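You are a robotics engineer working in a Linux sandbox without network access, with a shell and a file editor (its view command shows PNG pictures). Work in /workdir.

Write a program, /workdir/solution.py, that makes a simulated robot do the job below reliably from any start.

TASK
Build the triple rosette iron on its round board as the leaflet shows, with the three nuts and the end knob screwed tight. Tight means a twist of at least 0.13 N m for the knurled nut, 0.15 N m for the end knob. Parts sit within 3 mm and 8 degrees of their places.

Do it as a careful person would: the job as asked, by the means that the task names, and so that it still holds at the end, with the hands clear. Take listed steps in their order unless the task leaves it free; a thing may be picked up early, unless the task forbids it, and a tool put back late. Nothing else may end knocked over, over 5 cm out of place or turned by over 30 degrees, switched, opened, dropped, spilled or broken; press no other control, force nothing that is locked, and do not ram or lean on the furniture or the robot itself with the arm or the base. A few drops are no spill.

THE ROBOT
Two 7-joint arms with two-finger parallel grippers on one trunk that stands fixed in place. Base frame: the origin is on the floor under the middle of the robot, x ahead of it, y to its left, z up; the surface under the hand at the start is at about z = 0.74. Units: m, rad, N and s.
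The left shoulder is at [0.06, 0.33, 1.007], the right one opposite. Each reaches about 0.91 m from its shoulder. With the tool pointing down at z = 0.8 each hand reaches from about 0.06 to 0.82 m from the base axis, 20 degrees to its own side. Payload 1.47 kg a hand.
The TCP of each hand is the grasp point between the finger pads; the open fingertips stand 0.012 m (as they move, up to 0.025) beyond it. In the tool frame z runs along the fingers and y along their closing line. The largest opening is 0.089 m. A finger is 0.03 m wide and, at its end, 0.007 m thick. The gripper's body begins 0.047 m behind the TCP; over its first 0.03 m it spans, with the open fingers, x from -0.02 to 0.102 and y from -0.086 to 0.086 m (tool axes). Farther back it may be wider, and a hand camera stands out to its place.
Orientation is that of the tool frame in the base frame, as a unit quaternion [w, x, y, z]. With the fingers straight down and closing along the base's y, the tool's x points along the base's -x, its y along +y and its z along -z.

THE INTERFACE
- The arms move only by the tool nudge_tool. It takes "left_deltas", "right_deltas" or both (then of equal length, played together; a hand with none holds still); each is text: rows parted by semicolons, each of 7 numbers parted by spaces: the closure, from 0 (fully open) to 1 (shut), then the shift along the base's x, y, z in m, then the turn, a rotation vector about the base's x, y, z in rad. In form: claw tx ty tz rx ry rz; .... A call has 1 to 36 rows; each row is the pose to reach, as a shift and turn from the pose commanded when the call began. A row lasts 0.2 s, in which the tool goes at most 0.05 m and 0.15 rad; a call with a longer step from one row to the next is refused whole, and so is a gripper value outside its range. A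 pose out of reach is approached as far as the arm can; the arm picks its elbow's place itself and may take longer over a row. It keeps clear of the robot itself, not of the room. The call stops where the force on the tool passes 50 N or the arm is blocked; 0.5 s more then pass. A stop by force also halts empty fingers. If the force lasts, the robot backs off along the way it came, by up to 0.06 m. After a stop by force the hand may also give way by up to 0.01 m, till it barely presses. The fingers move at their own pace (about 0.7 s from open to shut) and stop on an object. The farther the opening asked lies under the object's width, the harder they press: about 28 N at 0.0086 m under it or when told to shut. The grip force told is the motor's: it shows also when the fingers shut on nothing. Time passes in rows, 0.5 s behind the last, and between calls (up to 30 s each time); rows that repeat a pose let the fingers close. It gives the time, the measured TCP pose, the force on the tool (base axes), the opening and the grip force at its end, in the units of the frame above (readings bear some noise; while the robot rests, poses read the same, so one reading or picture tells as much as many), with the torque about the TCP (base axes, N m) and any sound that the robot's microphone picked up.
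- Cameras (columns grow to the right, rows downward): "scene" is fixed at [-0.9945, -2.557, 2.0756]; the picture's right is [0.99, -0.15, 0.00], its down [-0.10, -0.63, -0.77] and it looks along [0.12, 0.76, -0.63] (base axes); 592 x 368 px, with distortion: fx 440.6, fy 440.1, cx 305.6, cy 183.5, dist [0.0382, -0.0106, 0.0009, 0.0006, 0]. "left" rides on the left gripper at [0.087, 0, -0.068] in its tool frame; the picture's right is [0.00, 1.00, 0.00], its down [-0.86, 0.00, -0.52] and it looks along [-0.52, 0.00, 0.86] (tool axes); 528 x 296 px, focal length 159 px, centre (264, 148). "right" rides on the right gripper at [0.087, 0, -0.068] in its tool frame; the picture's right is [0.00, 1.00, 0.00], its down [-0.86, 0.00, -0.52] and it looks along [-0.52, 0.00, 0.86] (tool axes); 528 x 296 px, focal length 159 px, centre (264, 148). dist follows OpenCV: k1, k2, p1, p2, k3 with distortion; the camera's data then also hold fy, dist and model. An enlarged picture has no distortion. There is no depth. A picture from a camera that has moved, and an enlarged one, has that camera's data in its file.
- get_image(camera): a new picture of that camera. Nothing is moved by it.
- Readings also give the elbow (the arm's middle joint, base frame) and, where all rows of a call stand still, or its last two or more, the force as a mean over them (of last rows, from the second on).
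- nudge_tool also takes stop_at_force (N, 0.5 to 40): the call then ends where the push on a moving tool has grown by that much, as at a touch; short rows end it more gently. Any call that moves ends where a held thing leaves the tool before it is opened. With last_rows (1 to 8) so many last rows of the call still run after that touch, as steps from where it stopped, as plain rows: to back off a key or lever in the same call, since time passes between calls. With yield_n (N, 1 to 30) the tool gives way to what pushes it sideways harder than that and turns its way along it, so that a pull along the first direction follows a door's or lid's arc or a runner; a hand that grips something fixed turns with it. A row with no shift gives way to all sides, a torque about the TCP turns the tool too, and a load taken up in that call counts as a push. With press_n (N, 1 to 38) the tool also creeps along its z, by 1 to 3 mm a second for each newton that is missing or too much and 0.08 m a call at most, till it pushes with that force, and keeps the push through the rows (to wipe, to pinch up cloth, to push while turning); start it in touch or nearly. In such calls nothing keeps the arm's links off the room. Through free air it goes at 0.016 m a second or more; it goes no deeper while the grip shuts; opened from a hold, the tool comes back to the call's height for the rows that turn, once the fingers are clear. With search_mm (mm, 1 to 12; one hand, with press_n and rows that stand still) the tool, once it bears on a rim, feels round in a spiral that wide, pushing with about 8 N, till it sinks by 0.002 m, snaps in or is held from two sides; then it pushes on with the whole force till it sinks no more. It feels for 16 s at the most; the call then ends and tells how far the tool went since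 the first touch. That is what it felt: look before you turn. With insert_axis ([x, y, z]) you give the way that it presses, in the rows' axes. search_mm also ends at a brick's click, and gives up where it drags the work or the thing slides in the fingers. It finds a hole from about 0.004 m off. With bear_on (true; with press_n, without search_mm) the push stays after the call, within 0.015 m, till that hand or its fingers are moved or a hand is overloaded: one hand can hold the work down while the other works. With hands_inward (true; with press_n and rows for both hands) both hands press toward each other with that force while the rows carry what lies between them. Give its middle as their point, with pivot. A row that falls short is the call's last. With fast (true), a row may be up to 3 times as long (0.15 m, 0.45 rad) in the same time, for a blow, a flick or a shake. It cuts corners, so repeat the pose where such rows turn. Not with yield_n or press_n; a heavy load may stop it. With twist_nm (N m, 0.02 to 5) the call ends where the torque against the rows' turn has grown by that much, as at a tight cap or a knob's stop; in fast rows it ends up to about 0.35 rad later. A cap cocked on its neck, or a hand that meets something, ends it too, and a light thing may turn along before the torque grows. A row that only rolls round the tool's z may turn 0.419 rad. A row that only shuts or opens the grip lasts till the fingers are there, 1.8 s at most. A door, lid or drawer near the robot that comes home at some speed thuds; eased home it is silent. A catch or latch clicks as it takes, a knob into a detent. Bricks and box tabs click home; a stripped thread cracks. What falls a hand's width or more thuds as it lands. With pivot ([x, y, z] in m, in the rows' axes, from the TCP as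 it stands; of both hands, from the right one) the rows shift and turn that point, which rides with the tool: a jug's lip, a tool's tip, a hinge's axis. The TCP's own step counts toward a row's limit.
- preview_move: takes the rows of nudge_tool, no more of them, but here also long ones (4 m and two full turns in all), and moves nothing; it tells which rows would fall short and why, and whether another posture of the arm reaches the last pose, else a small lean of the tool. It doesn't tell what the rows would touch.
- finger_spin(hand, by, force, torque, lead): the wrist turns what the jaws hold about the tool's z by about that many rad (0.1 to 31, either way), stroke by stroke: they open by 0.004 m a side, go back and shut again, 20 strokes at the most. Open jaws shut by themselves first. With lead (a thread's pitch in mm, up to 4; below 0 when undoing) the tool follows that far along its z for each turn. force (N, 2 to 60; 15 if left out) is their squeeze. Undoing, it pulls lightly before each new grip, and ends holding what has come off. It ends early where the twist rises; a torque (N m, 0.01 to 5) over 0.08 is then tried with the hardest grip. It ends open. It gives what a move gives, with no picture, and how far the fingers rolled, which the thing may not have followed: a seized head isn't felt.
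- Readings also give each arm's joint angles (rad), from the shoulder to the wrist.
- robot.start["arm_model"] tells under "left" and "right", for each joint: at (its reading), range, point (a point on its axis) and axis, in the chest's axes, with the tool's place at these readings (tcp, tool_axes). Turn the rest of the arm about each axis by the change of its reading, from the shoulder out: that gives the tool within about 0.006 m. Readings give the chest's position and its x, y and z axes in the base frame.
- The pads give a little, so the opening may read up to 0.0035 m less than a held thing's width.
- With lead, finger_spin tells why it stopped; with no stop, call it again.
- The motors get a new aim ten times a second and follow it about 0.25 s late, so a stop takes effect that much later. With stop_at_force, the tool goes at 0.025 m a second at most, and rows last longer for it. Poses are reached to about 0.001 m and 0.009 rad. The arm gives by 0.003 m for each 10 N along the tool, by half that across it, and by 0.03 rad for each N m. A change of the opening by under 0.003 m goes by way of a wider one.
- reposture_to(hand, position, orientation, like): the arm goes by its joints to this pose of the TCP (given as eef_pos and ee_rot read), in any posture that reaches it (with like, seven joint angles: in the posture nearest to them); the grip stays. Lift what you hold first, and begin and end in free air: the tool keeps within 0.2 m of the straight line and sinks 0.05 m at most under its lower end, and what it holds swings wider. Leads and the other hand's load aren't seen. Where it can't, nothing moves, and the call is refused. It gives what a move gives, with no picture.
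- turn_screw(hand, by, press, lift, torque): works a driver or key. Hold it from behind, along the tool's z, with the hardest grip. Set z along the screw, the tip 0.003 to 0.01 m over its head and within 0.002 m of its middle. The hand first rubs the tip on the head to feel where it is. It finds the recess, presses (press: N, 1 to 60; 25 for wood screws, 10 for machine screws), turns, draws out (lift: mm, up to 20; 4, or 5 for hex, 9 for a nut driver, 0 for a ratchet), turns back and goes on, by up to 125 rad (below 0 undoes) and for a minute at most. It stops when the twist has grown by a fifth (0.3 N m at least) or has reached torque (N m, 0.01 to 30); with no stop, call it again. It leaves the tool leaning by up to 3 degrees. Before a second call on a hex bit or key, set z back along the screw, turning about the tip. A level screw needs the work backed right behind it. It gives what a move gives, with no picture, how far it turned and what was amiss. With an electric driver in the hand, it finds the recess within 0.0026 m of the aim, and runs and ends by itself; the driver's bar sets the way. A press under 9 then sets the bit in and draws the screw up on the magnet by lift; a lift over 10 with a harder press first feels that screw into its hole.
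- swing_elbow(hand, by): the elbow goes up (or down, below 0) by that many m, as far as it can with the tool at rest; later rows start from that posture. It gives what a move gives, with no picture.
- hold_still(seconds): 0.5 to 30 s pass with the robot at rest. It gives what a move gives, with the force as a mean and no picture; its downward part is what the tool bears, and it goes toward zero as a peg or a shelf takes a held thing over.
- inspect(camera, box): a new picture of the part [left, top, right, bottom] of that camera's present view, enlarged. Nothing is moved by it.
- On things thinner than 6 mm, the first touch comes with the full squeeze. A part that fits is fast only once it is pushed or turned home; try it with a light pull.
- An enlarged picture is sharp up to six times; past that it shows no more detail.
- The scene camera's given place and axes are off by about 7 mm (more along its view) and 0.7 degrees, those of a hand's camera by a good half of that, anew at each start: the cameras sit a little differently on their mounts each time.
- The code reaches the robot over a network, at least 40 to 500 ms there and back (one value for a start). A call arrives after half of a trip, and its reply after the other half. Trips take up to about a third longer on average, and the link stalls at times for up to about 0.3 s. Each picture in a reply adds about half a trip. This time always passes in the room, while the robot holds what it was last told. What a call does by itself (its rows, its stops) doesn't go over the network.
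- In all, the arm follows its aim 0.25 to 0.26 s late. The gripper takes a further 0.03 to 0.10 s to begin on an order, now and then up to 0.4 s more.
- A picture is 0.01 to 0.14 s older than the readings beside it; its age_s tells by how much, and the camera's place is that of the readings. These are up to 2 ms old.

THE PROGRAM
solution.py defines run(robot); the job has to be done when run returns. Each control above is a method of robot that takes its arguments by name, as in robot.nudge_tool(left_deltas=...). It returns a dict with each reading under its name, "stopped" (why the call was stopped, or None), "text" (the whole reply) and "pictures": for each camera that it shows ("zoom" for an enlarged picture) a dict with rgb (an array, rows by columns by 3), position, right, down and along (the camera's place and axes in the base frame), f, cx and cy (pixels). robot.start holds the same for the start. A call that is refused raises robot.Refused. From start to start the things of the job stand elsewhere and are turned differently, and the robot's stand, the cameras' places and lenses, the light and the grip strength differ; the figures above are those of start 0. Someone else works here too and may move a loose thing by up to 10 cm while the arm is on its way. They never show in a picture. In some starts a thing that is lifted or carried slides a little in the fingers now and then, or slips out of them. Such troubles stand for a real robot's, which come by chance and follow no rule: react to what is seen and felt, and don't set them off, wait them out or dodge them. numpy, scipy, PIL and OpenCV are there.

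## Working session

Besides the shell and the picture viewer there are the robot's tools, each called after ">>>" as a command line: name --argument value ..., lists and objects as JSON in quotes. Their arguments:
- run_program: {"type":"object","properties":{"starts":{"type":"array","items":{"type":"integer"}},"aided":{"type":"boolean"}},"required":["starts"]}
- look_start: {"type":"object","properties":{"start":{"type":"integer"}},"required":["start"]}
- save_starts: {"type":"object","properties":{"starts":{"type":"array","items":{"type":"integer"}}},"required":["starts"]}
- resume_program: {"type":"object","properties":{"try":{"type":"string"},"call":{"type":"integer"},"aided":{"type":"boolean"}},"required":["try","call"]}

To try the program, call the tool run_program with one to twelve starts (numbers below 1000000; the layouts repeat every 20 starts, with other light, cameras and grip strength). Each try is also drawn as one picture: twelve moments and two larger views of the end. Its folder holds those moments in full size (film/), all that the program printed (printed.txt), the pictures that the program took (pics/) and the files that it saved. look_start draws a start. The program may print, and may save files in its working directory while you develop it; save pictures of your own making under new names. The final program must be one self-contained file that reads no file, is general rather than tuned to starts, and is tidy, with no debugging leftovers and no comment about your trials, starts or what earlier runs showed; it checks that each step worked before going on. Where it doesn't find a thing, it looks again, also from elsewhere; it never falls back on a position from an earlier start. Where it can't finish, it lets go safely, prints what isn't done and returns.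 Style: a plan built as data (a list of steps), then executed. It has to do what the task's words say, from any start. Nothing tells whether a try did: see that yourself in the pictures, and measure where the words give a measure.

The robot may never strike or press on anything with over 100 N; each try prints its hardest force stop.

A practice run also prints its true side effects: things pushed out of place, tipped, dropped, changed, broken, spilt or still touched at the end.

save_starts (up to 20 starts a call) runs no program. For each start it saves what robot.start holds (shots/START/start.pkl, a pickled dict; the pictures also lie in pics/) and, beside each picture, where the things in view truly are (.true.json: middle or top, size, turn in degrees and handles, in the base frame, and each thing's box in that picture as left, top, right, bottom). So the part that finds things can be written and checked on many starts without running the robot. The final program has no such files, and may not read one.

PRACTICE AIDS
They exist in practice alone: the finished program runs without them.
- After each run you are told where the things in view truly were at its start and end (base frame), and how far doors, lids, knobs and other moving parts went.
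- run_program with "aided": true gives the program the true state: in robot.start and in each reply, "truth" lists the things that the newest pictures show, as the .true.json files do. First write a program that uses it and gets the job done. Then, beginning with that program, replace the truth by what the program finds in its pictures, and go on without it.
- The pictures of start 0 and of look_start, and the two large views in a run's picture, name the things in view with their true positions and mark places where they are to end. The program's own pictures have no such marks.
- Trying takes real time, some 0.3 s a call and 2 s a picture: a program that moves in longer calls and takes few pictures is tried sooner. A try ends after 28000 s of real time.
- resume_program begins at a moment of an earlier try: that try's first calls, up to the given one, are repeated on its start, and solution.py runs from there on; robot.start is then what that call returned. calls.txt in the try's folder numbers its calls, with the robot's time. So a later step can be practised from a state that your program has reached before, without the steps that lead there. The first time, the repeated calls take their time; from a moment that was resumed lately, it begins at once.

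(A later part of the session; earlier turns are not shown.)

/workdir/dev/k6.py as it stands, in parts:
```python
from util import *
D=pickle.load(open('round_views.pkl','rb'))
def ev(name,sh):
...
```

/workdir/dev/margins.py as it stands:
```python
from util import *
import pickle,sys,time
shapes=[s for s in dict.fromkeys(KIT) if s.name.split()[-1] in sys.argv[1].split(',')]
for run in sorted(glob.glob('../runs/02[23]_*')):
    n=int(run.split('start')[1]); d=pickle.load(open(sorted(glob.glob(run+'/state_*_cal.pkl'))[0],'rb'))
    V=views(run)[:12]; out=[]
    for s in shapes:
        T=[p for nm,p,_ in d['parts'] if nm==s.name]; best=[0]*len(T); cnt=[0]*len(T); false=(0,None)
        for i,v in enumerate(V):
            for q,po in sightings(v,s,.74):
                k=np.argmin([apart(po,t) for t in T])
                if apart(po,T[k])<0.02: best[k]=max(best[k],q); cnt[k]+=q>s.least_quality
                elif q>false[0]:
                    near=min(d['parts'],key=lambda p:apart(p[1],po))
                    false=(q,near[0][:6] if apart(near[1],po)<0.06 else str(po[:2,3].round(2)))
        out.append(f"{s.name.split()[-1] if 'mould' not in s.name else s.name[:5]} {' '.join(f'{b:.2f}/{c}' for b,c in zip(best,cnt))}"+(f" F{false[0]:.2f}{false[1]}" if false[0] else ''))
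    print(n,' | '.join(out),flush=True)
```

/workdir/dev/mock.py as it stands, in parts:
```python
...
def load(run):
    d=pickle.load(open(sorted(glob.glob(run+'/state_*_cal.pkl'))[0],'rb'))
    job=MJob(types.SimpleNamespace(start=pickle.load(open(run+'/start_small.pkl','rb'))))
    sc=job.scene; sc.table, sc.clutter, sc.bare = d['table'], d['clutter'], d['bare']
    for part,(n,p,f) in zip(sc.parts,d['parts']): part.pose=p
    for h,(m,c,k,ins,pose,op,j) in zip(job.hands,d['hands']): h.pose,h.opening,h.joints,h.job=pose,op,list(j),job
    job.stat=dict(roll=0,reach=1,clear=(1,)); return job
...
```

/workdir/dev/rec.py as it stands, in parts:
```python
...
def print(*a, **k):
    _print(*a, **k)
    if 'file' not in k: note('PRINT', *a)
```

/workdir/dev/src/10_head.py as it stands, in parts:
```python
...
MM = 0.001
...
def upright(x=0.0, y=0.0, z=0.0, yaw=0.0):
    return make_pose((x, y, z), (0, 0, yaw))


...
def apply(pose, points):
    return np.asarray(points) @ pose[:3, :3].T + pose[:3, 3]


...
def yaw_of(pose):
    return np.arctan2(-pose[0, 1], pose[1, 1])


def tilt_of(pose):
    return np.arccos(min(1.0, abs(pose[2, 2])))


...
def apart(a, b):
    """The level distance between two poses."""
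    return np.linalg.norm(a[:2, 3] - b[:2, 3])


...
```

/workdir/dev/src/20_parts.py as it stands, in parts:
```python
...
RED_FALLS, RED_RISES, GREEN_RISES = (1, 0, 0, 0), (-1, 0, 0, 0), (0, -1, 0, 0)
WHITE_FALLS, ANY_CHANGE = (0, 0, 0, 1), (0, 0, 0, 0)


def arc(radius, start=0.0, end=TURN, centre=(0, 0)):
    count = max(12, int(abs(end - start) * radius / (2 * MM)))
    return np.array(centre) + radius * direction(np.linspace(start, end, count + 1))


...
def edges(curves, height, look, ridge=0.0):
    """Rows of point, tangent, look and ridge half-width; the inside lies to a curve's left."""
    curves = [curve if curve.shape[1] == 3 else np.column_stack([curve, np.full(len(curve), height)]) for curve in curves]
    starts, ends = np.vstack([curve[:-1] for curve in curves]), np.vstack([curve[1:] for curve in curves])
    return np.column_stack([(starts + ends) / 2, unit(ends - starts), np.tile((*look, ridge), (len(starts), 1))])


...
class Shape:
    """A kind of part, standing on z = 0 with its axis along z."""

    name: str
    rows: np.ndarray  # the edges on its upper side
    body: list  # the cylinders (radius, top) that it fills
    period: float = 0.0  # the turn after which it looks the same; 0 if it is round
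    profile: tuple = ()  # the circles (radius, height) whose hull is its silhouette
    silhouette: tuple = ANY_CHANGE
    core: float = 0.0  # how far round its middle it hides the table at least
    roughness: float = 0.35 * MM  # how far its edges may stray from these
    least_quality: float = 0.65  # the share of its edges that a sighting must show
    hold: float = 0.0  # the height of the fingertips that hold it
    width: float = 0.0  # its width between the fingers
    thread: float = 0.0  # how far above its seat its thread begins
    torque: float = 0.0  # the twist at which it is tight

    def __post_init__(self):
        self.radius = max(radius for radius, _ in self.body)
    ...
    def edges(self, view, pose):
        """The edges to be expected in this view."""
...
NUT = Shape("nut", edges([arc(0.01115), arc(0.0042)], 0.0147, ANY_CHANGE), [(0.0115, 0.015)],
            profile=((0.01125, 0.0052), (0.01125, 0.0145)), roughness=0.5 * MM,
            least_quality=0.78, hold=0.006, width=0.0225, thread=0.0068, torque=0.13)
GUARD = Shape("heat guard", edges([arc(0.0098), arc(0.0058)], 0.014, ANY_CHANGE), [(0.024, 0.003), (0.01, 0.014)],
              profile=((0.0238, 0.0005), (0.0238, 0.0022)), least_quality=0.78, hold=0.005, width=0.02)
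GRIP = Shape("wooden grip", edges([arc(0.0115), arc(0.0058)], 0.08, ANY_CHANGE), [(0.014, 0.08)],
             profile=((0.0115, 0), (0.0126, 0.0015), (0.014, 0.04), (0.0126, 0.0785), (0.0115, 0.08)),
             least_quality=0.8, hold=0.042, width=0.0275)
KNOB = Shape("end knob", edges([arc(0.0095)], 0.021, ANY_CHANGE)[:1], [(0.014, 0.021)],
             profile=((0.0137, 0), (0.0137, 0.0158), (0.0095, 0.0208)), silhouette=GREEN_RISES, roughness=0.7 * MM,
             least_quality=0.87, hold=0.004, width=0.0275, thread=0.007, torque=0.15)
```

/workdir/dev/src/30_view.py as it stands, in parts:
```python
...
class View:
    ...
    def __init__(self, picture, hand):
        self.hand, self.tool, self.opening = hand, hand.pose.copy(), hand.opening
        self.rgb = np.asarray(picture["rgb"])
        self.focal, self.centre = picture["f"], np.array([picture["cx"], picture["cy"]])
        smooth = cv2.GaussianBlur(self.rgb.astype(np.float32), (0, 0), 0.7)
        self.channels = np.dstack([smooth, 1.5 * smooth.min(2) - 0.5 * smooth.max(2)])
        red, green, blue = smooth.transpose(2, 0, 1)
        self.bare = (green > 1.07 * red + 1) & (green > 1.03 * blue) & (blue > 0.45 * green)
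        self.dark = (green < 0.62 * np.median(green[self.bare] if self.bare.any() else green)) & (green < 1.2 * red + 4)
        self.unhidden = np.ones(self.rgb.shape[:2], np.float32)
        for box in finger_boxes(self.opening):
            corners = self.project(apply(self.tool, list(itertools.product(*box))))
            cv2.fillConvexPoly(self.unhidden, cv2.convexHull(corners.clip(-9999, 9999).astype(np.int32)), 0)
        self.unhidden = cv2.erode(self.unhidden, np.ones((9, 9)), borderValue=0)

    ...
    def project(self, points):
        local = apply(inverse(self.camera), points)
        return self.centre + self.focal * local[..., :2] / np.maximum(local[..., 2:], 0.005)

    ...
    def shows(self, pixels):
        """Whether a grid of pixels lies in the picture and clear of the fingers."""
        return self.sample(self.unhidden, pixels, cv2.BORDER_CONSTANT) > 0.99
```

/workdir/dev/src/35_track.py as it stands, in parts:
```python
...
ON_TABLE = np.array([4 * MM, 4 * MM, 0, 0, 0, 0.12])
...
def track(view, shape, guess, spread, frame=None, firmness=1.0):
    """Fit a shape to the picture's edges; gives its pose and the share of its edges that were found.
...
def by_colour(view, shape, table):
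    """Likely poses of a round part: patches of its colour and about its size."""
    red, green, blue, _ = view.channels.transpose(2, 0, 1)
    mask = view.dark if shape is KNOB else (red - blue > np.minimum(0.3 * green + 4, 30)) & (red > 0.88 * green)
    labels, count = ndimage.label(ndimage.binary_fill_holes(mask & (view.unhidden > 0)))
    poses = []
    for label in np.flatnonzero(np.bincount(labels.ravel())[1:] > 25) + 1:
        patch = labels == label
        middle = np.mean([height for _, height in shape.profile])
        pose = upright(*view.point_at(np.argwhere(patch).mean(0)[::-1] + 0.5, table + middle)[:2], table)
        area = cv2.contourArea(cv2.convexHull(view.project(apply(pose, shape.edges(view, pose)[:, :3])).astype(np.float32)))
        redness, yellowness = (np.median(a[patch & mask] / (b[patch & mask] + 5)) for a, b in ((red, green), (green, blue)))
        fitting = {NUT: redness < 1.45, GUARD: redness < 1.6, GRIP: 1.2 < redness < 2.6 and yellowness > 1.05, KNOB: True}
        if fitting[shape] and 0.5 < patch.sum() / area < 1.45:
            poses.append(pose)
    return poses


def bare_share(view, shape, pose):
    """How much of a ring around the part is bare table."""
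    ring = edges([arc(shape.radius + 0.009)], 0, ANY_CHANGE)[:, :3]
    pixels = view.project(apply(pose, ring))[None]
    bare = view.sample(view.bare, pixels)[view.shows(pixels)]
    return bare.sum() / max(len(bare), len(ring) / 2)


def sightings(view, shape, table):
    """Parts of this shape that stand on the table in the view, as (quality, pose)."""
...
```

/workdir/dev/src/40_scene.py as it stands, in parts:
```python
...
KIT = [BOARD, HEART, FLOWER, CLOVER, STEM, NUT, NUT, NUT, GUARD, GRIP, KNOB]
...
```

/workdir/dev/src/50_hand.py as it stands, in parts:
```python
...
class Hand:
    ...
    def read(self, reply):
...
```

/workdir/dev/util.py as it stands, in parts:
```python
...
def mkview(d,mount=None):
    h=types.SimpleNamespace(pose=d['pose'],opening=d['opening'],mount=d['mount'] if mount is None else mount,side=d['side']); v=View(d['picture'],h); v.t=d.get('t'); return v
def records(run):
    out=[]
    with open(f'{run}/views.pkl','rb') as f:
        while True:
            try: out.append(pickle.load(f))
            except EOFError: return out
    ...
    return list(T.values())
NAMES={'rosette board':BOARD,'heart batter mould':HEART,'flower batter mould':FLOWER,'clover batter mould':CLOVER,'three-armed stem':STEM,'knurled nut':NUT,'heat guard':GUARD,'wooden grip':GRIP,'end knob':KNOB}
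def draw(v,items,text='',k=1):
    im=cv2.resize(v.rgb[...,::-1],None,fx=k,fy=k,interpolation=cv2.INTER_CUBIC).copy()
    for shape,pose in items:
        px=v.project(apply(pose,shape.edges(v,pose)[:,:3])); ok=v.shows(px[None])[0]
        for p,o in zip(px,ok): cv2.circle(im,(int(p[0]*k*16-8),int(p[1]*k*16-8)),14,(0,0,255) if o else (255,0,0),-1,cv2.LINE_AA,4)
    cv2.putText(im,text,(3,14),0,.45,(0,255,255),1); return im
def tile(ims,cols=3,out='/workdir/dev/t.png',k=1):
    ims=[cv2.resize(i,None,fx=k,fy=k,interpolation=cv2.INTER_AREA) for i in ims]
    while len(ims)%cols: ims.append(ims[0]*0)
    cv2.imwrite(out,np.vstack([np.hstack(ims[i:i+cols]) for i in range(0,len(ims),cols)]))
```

View /workdir/dev/t.png

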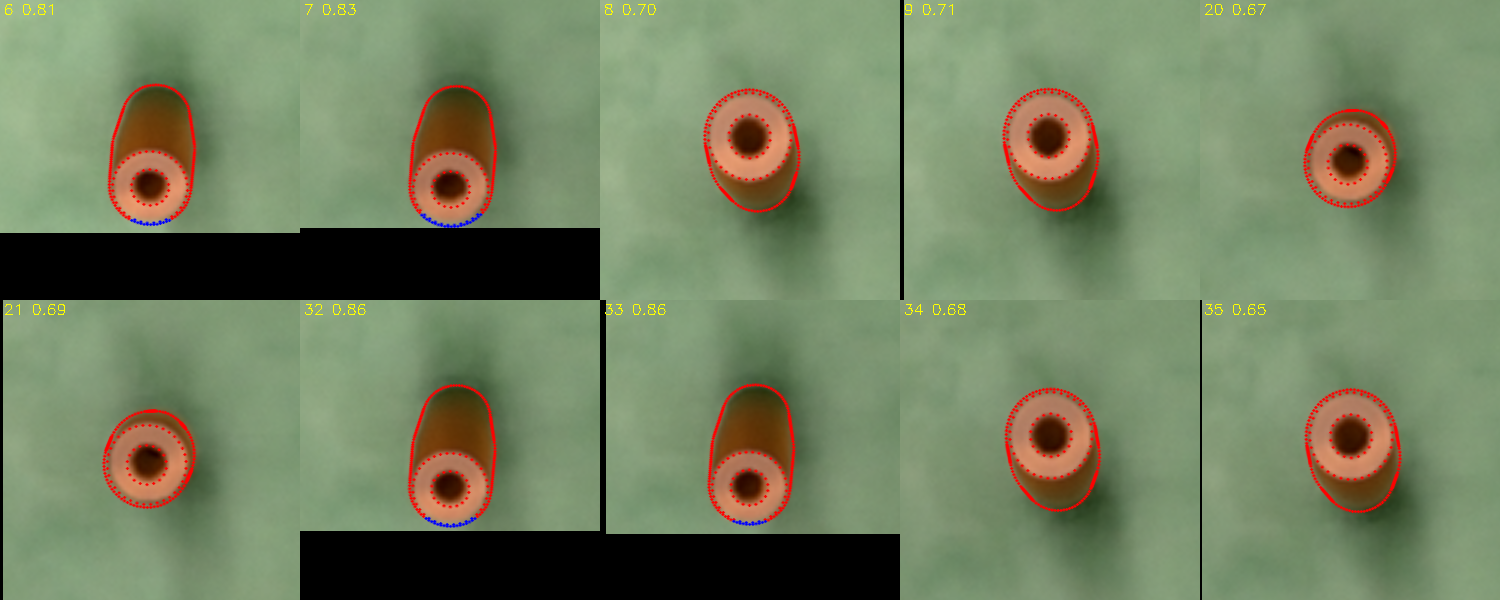

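```bash
cd /workdir/dev; cat > k9.py <<'E'
from util import *
# cache candidate patches
C=[]
for run in sorted(glob.glob('../runs/02[234]_*')):
    f=sorted(glob.glob(run+'/state_*_cal.pkl')+glob.glob(run+'/state_*_next2.pkl'))[0]; d=pickle.load(open(f,'rb'))
    T=[p for nm,p,_ in d['parts'] if nm=='wooden grip'][0]
    for i,r in enumerate(records(run)[:12]):
        v=mkview(r)
        for g in by_colour(v,GRIP,.74):
            if bare_share(v,GRIP,g)>=.35: C.append((run[-3:],apart(g,T)<.03,{k:r[k] for k in('picture','pose','opening','mount','side')},g))
pickle.dump(C,open('grip_c.pkl','wb')); print(len(C),sum(c[1] for c in C))
E
python k9.py; cat > k10.py <<'E'
from util import *
C=[(a,b,mkview(r),g) for a,b,r,g in pickle.load(open('grip_c.pkl','rb'))]
D=pickle.load(open('round_views.pkl','rb'))['wooden grip']
def ev(sh):
    best={};false=[];al=[]
    for run,ok,v,g in C:
        try: p,q=track(v,sh,g,ON_TABLE)
        except Trouble: continue
        q*=v.shows(v.project(apply(p,sh.edges(v,p)[None,:,:3]))).mean()
        if ok: best[run]=max(best.get(run,0),q); al.append(q)
        else: false.append(q)
    near=[]
    for kind,rec,g in D[::2]:
        p,q=track(mkview(rec),sh,g,(.002,.002,.004,0,0,0)); near.append((1000*(p[2,3]-g[2,3]),q))
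    return f'best min {np.sort(list(best.values()))[:3].round(2)} all 10% {np.percentile(al,10):.2f} false {np.sort(false)[-3:].round(2)} near dz {np.mean(near,0)[0]:.2f}+-{np.std(near,0)[0]:.2f} qmin {np.min(near,0)[1]:.2f}'
E_=lambda r,z:edges([arc(r)],z,ANY_CHANGE)
for name,rows in [('now',GRIP.rows),('top+4.6',np.vstack([E_(.0115,.08),E_(.0046,.0788)])),('4.6',E_(.0046,.0788)),('4.6x3',np.vstack([E_(.0046,.0788)]*3)),('5x3',np.vstack([E_(.005,.079)]*3)),('5.8x3',np.vstack([E_(.0058,.08)]*3))]:
    print(name,ev(replace(GRIP,rows=rows)),flush=True)
print('rough',ev(replace(GRIP,roughness=.0008)))
E
python k10.py
```

```text
164 72
now best min [0.66 0.7  0.75] all 10% 0.67 false [0.68 0.7  0.71] near dz -0.29+-0.44 qmin 0.89
top+4.6 best min [0.68 0.74 0.77] all 10% 0.68 false [0.68 0.68 0.69] near dz -0.31+-0.45 qmin 0.88
4.6 best min [0.67 0.76 0.77] all 10% 0.66 false [0.74 0.74 0.74] near dz -0.37+-0.48 qmin 0.88
4.6x3 best min [0.7  0.79 0.81] all 10% 0.69 false [0.7  0.71 0.72] near dz -0.35+-0.49 qmin 0.83
5x3 best min [0.71 0.76 0.76] all 10% 0.71 false [0.73 0.74 0.76] near dz -0.45+-0.62 qmin 0.68
5.8x3 best min [0.64 0.72 0.73] all 10% 0.63 false [0.71 0.71 0.72] near dz -0.30+-0.45 qmin 0.88
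rough best min [0.66 0.7  0.75] all 10% 0.67 false [0.68 0.7  0.71] near dz -0.26+-0.44 qmin 0.92
```

```bash
cd /workdir/dev; cat > k11.py <<'E'
from util import *
C=[(a,b,mkview(r),g) for a,b,r,g in pickle.load(open('grip_c.pkl','rb'))]
rows=[];ims=[]
for run,ok,v,g in C:
    try: p,q=track(v,GRIP,g,ON_TABLE)
    except Trouble: continue
    px=v.project(apply(p,GRIP.edges(v,p)[:,:3])); q*=v.shows(px[None]).mean()
    m=cv2.fillConvexPoly(np.zeros(v.bare.shape,np.uint8),cv2.convexHull(px.astype(np.int32)),1)>0
    red,green,blue,_=v.channels.transpose(2,0,1); mask=(red - blue > np.minimum(0.3 * green + 4, 30)) & (red > 0.88 * green)
    lab,_=ndimage.label(mask); k=np.bincount(lab[m&mask]).argmax(); pm=lab==k
    tb=np.median(v.channels[v.bare],0)
    rows.append((ok,q,np.median(red[pm]/(green[pm]+5)),np.median(green[pm]/(blue[pm]+5)),mask[m].mean(),v.bare[m].mean(),np.median((green-blue)[pm]/(red-blue)[pm]),int(run)))
    if not ok and q>.55:
        x,y=px.mean(0).astype(int); im=cv2.resize(cv2.copyMakeBorder(v.rgb[...,::-1],40,40,40,40,0)[y:y+80,x:x+80],(160,160)); cv2.putText(im,f'{run} {q:.2f}',(3,14),0,.45,(0,255,255)); ims.append(im)
r=np.array(rows)
for nm,m in(('true',r[:,0]==1),('false>.5',(r[:,0]==0)&(r[:,1]>.5))): print(nm,m.sum()); print(np.percentile(r[m,1:7],[0,5,50,95,100],axis=0).round(2))
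tile(ims[:30],10)
E
python k11.py
```

```text
true 72
[[0.47 1.3  1.22 0.82 0.01 0.31]
 [0.58 1.34 1.24 0.85 0.02 0.34]
 [0.94 1.43 1.58 0.88 0.06 0.44]
 [1.   1.58 2.71 0.95 0.09 0.5 ]
 [1.   1.64 3.87 0.98 0.12 0.51]]
false>.5 26
[[0.51 1.89 1.05 0.62 0.12 0.09]
 [0.51 1.92 1.05 0.63 0.13 0.09]
 [0.56 2.22 1.11 0.67 0.16 0.11]
 [0.7  2.33 1.29 0.78 0.21 0.18]
 [0.71 2.38 1.3  0.84 0.22 0.19]]
```

View /workdir/dev/t.png

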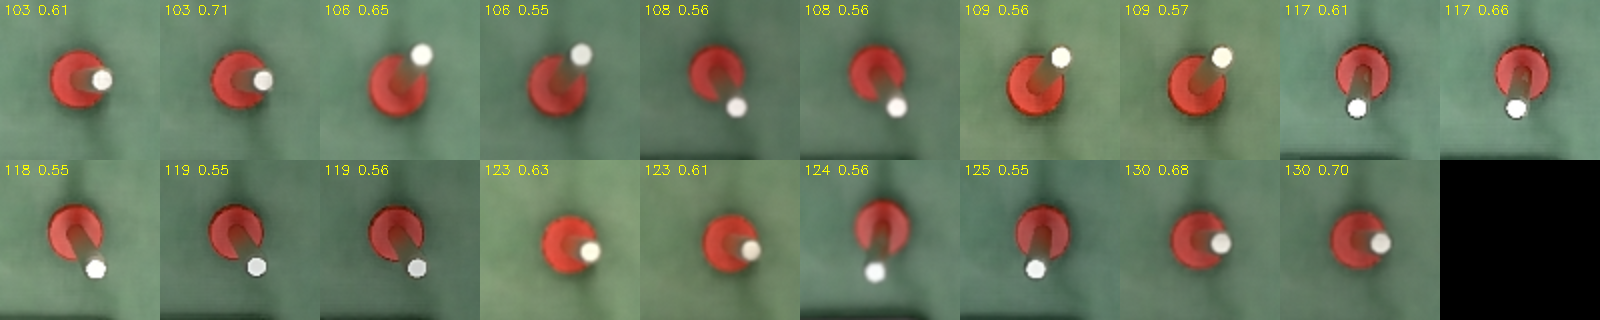

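```bash
cd /workdir/dev; cat > k12.py <<'E'
from util import *
H={}
for run in sorted(glob.glob('../runs/02[234]_*')):
    f=sorted(glob.glob(run+'/state_*_cal.pkl')+glob.glob(run+'/state_*_next2.pkl'))[0]; d=pickle.load(open(f,'rb'))
    for r in records(run)[:12]:
        v=mkview(r); red,green,blue,_=v.channels.transpose(2,0,1); mask=(red - blue > np.minimum(0.3 * green + 4, 30)) & (red > 0.88 * green)
        lab,n=ndimage.label(ndimage.binary_fill_holes(mask&(v.unhidden>0)))
        for nm,p,_ in d['parts']:
            if nm in('nut','heat guard','wooden grip'):
                c=v.project(apply(p,[(0,0,.008 if nm!='wooden grip' else .04)]))
                if v.shows(c[None])[0,0]:
                    k=lab[int(c[0,1]),int(c[0,0])]
                    if k and (lab==k).sum()<9000: pm=(lab==k)&mask; H.setdefault(nm,[]).append(np.median((green-blue)[pm]/(red-blue)[pm]))
for k,v in H.items(): print(k,len(v),np.percentile(v,[0,1,5,50,95,99,100]).round(2))
E
python k12.py
```

```text
nut 193 [0.61 0.61 0.64 0.72 0.81 0.86 0.98]
wooden grip 72 [0.31 0.31 0.34 0.44 0.5  0.52 0.52]
heat guard 78 [0.63 0.64 0.65 0.73 0.83 0.99 0.99]
```

```bash
cd /workdir/runs; grep -h -B3 -A2 "LOST" 024_start121/log.txt 024_start132/log.txt | cut -c1-190; python - <<'E'
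import re
for run in ('024_start121','024_start132'):
    T=open(run+'/texts.txt').read().split('\n#')
    for i,t in enumerate(T):
        if 'left the tool' in t:
            for u in T[i-1:i+1]:
                print('\n'.join(l[:330] for l in u.split('\n') if re.search('nudge|^ ?t:|eef_pos|stopped|sound|thud|heard',l)))
            print()
E
grep -n "^ *9[0-5]\|^ *10[0-3]" 024_start121/calls.txt | cut -c1-1500 | sed -n 3,5p
```

```text
[86 158s] measure 33 flower mould 0.9338 [0.4788 0.071  0.7401] 0.3844 0.0748
[93 169s] grip 0.0059 24.4 [-1.278   0.2095  0.1769]
[94 169s] measure 34 flower mould 0.9 [0.4783 0.0717 0.7401] 0.3829 0.7894
[95 172s] LOST flower mould [ 0.5544 -0.1191  0.8216] 0.0 stopped in row 10 (right hand): the held thing left the tool; the commanded pose is now the measured one
[95 172s] TROUBLE set the flower mould in its outline: the flower mould is not where it was
[98 176s] found again flower mould [ 0.5243 -0.0044  0.7401] 0.15
--
[96 163s] measure 37 clover mould 0.9492 [0.5543 0.349  0.7399] 0.1088 0.1086
[102 173s] grip 0.0056 26.8 [-0.211  -1.1423  0.2448]
[103 173s] measure 38 clover mould 0.907 [0.5541 0.3477 0.7399] 0.1105 1.3369
[104 176s] LOST clover mould [0.4952 0.0774 0.8199] 0.0001 stopped in row 10 (left hand): the held thing left the tool; the commanded pose is now the measured one
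[104 176s] TROUBLE set the clover mould in its outline: the clover mould is not where it was
[107 179s] found again clover mould [0.5294 0.235  0.7399] 0.6693
--
[403 782s] measure 95 nut 0.8152 [ 0.3496 -0.1431  0.7399] -0.0 0.2647
[409 792s] grip 0.022 23.0 [ 0.4464 -1.1479  0.6626]
[410 792s] measure 96 nut 0.9516 [ 0.3501 -0.1438  0.7399] -0.0 0.8973
[411 794s] LOST nut [ 0.4359 -0.0346  0.8549] 0.0132 stopped in row 9 (right hand): the held thing left the tool; the commanded pose is now the measured one
[411 794s] TROUBLE screw a nut tight on the clover mould's stud: the nut is not where it was
[414 798s] found again nut [ 0.4602 -0.1279  0.7399] -0.0

95 nudge_tool {'right_deltas': '..00 -0.26635; 1.00000 0.11506 -0.29168 0.05300 0.00000 0.00000 -0.26635'} 
 t: 171.8
left_eef_pos: [0.2804, 0.48, 1.1016]
right_eef_pos: [0.5535, -0.119, 0.8725]
stopped in row 10 (right hand): the held thing left the tool; the commanded pose is now the measured one


104 nudge_tool {'left_deltas': '.. -0.63444; 1.00000 -0.06977 -0.32569 0.05300 0.00000 -0.00000 -0.63444'} 
 t: 175.7
left_eef_pos: [0.4955, 0.0776, 0.8708]
right_eef_pos: [0.2814, -0.4814, 1.0988]
stopped in row 10 (left hand): the held thing left the tool; the commanded pose is now the measured one


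411 nudge_tool {'right_deltas': '..00 -0.47613; 0.84814 0.13401 0.16703 0.11511 -0.00000 0.00000 -0.47613'} 
 t: 794.3
left_eef_pos: [0.2802, 0.4809, 1.0984]
right_eef_pos: [0.4357, -0.035, 0.8865]
stopped in row 9 (right hand): the held thing left the tool; the commanded pose is now the measured one

92:92 167.2 s nudge_tool
93:93 169.2 s nudge_tool
94:94 169.2 s inspect
```

```bash
cd /workdir/dev; python - <<'E'
def sub(p,a,b):
    s=open('src/'+p).read(); assert s.count(a)==1,(p,a,s.count(a)); open('src/'+p,'w').write(s.replace(a,b))
sub('20_parts.py','''    silhouette: tuple = ANY_CHANGE
''','''    silhouette: tuple = ANY_CHANGE
    hues: tuple = ()  # the range of its hue, from 0 for red to 1 for yellow; none if it is black
''')
sub('20_parts.py',"roughness=0.5 * MM,\n","hues=BRASS, roughness=0.5 * MM,\n")
sub('20_parts.py',"least_quality=0.78, hold=0.005","hues=BRASS, least_quality=0.78, hold=0.005")
sub('20_parts.py',"least_quality=0.8, hold=0.042","hues=WOOD, least_quality=0.6, hold=0.042")
sub('20_parts.py','''WHITE_FALLS, ANY_CHANGE = (0, 0, 0, 1), (0, 0, 0, 0)
''','''WHITE_FALLS, ANY_CHANGE = (0, 0, 0, 1), (0, 0, 0, 0)
BRASS, WOOD = (0.55, 1.1), (0.25, 0.58)
''')
sub('35_track.py','''    mask = view.dark if shape is KNOB else (red - blue > np.minimum(0.3 * green + 4, 30)) & (red > 0.88 * green)
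''','''    mask = (red - blue > np.minimum(0.3 * green + 4, 30)) & (red > 0.88 * green) if shape.hues else view.dark
    hue = (green - blue) / np.maximum(red - blue, 1)
''')
sub('35_track.py','''        redness, yellowness = (np.median(a[patch & mask] / (b[patch & mask] + 5)) for a, b in ((red, green), (green, blue)))
        fitting = {NUT: redness < 1.45, GUARD: redness < 1.6, GRIP: 1.2 < redness < 2.6 and yellowness > 1.05, KNOB: True}
        if fitting[shape] and 0.5 < patch.sum() / area < 1.45:
''','''        tinted = not shape.hues or shape.hues[0] < np.median(hue[patch & mask]) < shape.hues[1]
        if tinted and 0.5 < patch.sum() / area < 1.45:
''')
E
cat > k13.py <<'E'
from util import *
import re
SH={s.name:s for s in KIT}; TN={v.name:k for k,v in NAMES.items()}
L=[]
for run in sorted(glob.glob('../runs/024_*')):
    R=records(run)
    for i in re.findall(r'held (\d+)',open(run+'/log.txt').read()): L.append((run[-3:],i,R[int(i)]))
for sx,sz,ry in ((3,3,.06),(1.2,8,.04),(0.7,8,.03)):
    out={}
    for run,i,rec in L:
        sh=SH[rec['held']]; g=rec['pose']@rec['inside']; v=mkview(rec)
        fr=upright(*apply(rec['pose'],(0,0,.015)),yaw_of(rec['pose']))
        p,q=track(v,sh,g,(sx*MM,.5*MM,sz*MM,.01,ry,.03),fr,3)
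        d=1000*fr[:3,:3].T@(p-g)[:3,3]
        if abs(d[2])>1.3: print('   ',run,i,sh.name,d.round(1),round(q,2),round(tilt_of(p),3))
        else: out.setdefault(sh.name[:6],[]).append((*d,q))
    print(sx,sz,ry,{k:(np.mean(a,0).round(1)[[0,2]].tolist(),np.std(a,0).round(1)[[0,2]].tolist(),np.min(a,0)[3].round(2).item()) for k,a in out.items()})
E
python k13.py; OMP_NUM_THREADS=1 python margins.py nut,guard,grip,knob
```

```text
    121 30 heart mould [-0.3 -0.1 -4.7] 0.99 0.006
    125 42 clover mould [ 0.   0.  -3.5] 0.89 0.006
    125 70 nut [-0.7  0.  -2. ] 0.97 0.03
3 3 0.06 {'heart ': ([-0.1, 0.2], [0.2, 0.2], 0.76), 'flower': ([-0.1, 0.4], [0.1, 0.2], 0.92), 'clover': ([-0.2, 0.6], [0.1, 0.2], 0.78), 'stem': ([-0.3, -0.0], [0.3, 0.5], 0.9), 'nut': ([0.1, -0.2], [0.2, 0.2], 0.77), 'heat g': ([-0.1, 0.5], [0.2, 0.5], 0.87), 'wooden': ([0.4, 0.0], [0.3, 0.2], 0.93), 'end kn': ([0.3, -0.1], [0.2, 0.1], 0.97)}
    120 52 nut [ 0.   0.1 -1.4] 0.98 0.006
    121 30 heart mould [-0.1 -0.1 -5.3] 0.99 0.006
    122 108 heat guard [-0.4  0.1  1.3] 0.96 0.006
    125 42 clover mould [ 0.2  0.  -4.1] 0.88 0.0
    125 70 nut [-0.   0.1 -2.6] 0.99 0.016
    127 124 heat guard [-0.4 -0.   1.4] 0.95 0.015
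1.2 8 0.04 {'heart ': ([-0.1, 0.1], [0.2, 0.2], 0.76), 'flower': ([-0.1, 0.4], [0.1, 0.2], 0.92), 'clover': ([-0.2, 0.6], [0.1, 0.3], 0.78), 'stem': ([-0.3, -0.0], [0.3, 0.6], 0.9), 'nut': ([0.0, -0.0], [0.1, 0.1], 0.75), 'heat g': ([-0.0, 0.4], [0.2, 0.6], 0.88), 'wooden': ([0.4, 0.0], [0.2, 0.1], 0.91), 'end kn': ([0.1, 0.1], [0.1, 0.2], 0.97)}
    120 52 nut [-0.   0.1 -1.4] 0.99 0.005
    121 30 heart mould [-0.1 -0.1 -5.3] 0.99 0.006
    122 108 heat guard [-0.3  0.1  1.4] 0.92 0.004
    125 42 clover mould [ 0.1  0.  -4.1] 0.87 0.003
    125 70 nut [-0.1  0.  -2.5] 0.98 0.011
    127 124 heat guard [-0.4 -0.   1.4] 0.92 0.009
0.7 8 0.03 {'heart ': ([-0.1, 0.0], [0.1, 0.2], 0.76), 'flower': ([-0.1, 0.3], [0.1, 0.1], 0.92), 'clover': ([-0.2, 0.5], [0.1, 0.3], 0.77), 'stem': ([-0.3, -0.0], [0.3, 0.6], 0.9), 'nut': ([-0.0, 0.0], [0.0, 0.1], 0.75), 'heat g': ([-0.0, 0.4], [0.2, 0.5], 0.88), 'wooden': ([0.4, 0.0], [0.2, 0.1], 0.92), 'end kn': ([0.1, 0.1], [0.0, 0.2], 0.96)}
100 nut 1.00/2 0.91/1 0.84/4 | guard 0.99/4 | grip 0.98/2 | knob 0.98/2 F0.68[ 0.55 -0.41]
101 nut 0.95/4 0.91/2 0.88/1 | guard 0.93/4 | grip 0.95/2 | knob 1.00/4 F0.77[ 0.61 -0.56]
102 nut 0.98/2 0.94/3 0.90/2 | guard 0.90/2 | grip 1.00/4 | knob 1.00/2 F0.68wooden
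103 nut 0.94/4 0.91/2 0.81/1 | guard 0.92/2 | grip 0.98/4 | knob 1.00/2 F0.70[ 0.56 -0.45]
104 nut 0.96/1 0.94/2 0.88/2 | guard 0.96/2 | grip 1.00/2 | knob 0.98/2 F0.77wooden
105 nut 0.96/2 0.89/1 0.89/2 | guard 0.99/2 | grip 0.99/2 | knob 0.98/1 F0.69wooden
106 nut 0.93/2 0.89/2 0.84/2 F0.50wooden | guard 0.97/2 | grip 0.96/1 | knob 0.98/2 F0.68[ 0.55 -0.41]
107 nut 0.97/2 1.00/1 0.95/2 | guard 0.76/0 F0.38[ 0.68 -0.15] | grip 0.98/1 | knob 0.97/2 F0.91[ 0.41 -0.51]
108 nut 1.00/2 0.93/4 0.86/1 | guard 0.87/1 | grip 0.70/2 | knob 0.97/2 F0.75[ 0.55 -0.51]
109 nut 0.93/1 0.95/1 0.96/4 F0.75end kn | guard 1.00/2 F0.73[ 0.7  -0.52] | grip 0.98/4 | knob 1.00/2 F0.77wooden
110 nut 0.97/2 0.95/2 0.91/4 | guard 0.91/3 | grip 0.83/2 | knob 0.93/1 F0.75[ 0.56 -0.45]
111 nut 1.00/2 0.94/2 0.88/1 | guard 0.90/1 | grip 0.99/2 | knob 0.98/4 F0.67wooden
112 nut 0.88/1 0.85/1 0.79/1 | guard 0.95/2 | grip 0.97/3 | knob 0.98/1 F0.67[ 0.45 -0.36]
113 nut 0.93/2 0.92/1 0.85/1 | guard 0.86/1 | grip 0.92/1 | knob 0.97/1 F0.75heart 
114 nut 0.92/2 0.85/1 0.78/1 F0.65[ 0.57 -0.59] | guard 0.92/2 | grip 0.95/4 | knob 1.00/2 F0.74[ 0.46 -0.46]
115 nut 0.94/1 0.86/2 0.83/1 | guard 0.87/1 F0.30[ 0.67 -0.19] | grip 0.97/2 | knob 0.97/2 F0.85[ 0.4 -0.5]
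116 nut 0.95/2 0.95/1 0.95/2 | guard 0.90/1 | grip 0.84/1 | knob 0.98/2 F0.67[ 0.45 -0.56]
117 nut 0.93/1 0.97/1 0.95/2 | guard 0.95/1 | grip 1.00/1 | knob 1.00/2 F0.77wooden
118 nut 0.96/2 0.91/2 0.90/4 | guard 0.94/4 | grip 0.66/2 | knob 0.98/2 F0.56[ 0.55 -0.51]
119 nut 0.95/2 0.92/4 0.85/1 F0.40wooden | guard 0.96/1 | grip 0.95/1 | knob 1.00/4 F0.62heart 
```

```bash
cd /workdir/dev; python - <<'E'
def sub(p,a,b):
    s=open('src/'+p).read(); assert s.count(a)==1,(p,a,s.count(a)); open('src/'+p,'w').write(s.replace(a,b))
sub('30_view.py','''        self.dark = (green < 0.62 * np.median(green[self.bare] if self.bare.any() else green)) & (green < 1.2 * red + 4)
''','''        light = np.median(green[self.bare] if self.bare.any() else green)
        self.dark = (green < 0.62 * light) & (red < 0.68 * light) & (green < 1.2 * red + 4)
''')
E
cat > k14.py <<'E'
from util import *
ims=[]
for run in sorted(glob.glob('../runs/02[234]_*')):
    f=sorted(glob.glob(run+'/state_*_cal.pkl')+glob.glob(run+'/state_*_next2.pkl'))[0]; d=pickle.load(open(f,'rb'))
    V=[mkview(r) for r in records(run)[:12]]; out=[]
    for s in (NUT,GUARD,KNOB):
        T=[p for nm,p,_ in d['parts'] if nm==s.name]; best=[(0,)]*len(T); false=(0,)
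        for v in V:
            for q,po in sightings(v,s,.74):
                k=np.argmin([apart(po,t) for t in T])
                if apart(po,T[k])<0.02: best[k]=max(best[k],(q,v,po),key=lambda a:a[0])
                elif q>false[0]: false=(q,v,po)
        for tag,b in [('F',false)]*(false[0]>.6)+[('T',b) for b in best if b[0]<.84]:
            print(run[-3:],s.name,tag,round(b[0],2))
            if b[0]==0: continue
            q,v,po=b; x,y=(4*v.project(po[:3,3])).astype(int); im=cv2.copyMakeBorder(draw(v,[(s,po)],'',4),130,130,130,130,0)[y:y+260,x:x+260].copy(); cv2.putText(im,f'{run[-3:]} {s.name} {tag} {q:.2f}',(3,14),0,.5,(0,255,255)); ims.append(im)
tile(ims,6)
E
OMP_NUM_THREADS=1 python k14.py | tr '\n' ';'
```

```text
Traceback (most recent call last):
  File "/workdir/dev/k14.py", line 13, in <module>
    for tag,b in [('F',false)]*(false[0]>.6)+[('T',b) for b in best if b[0]<.84]:
                 ~~~~~~~~~~~~~^^~~~~~~~~~~~~
TypeError: can't multiply sequence by non-int of type 'numpy.bool'
```

View /workdir/dev/t.png

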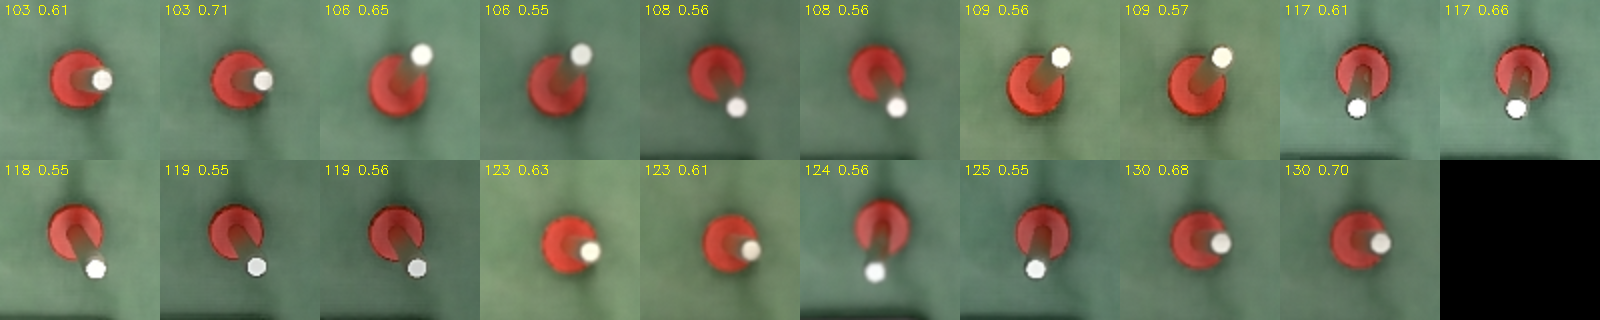

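```bash
cd /workdir/dev; sed -i 's/\*(false\[0\]>.6)/*int(false[0]>.6)/' k14.py; OMP_NUM_THREADS=1 python k14.py | tr '\n' ';'
```

```text
100 end knob F 0.67;101 end knob F 0.62;102 end knob F 0.68;103 nut T 0.81;103 end knob F 0.68;104 end knob F 0.77;105 end knob F 0.71;106 end knob F 0.67;107 heat guard T 0.76;107 end knob F 0.65;109 nut F 0.75;109 heat guard F 0.73;109 end knob F 0.77;110 end knob F 0.71;111 end knob F 0.67;112 nut T 0.79;112 end knob F 0.63;113 end knob F 0.75;114 nut F 0.65;114 nut T 0.78;114 end knob F 0.61;115 nut T 0.83;115 end knob F 0.67;116 end knob F 0.63;117 end knob F 0.77;119 end knob F 0.64;120 nut T 0.84;120 nut T 0.82;120 end knob F 0.7;121 end knob T 0.77;122 end knob F 0.65;123 nut F 0.61;123 nut T 0.8;123 end knob F 0.67;123 end knob T 0.77;124 end knob F 0.77;125 end knob F 0.73;127 end knob F 0.66;128 nut F 0.76;128 end knob F 0.68;132 end knob F 0.66;
```

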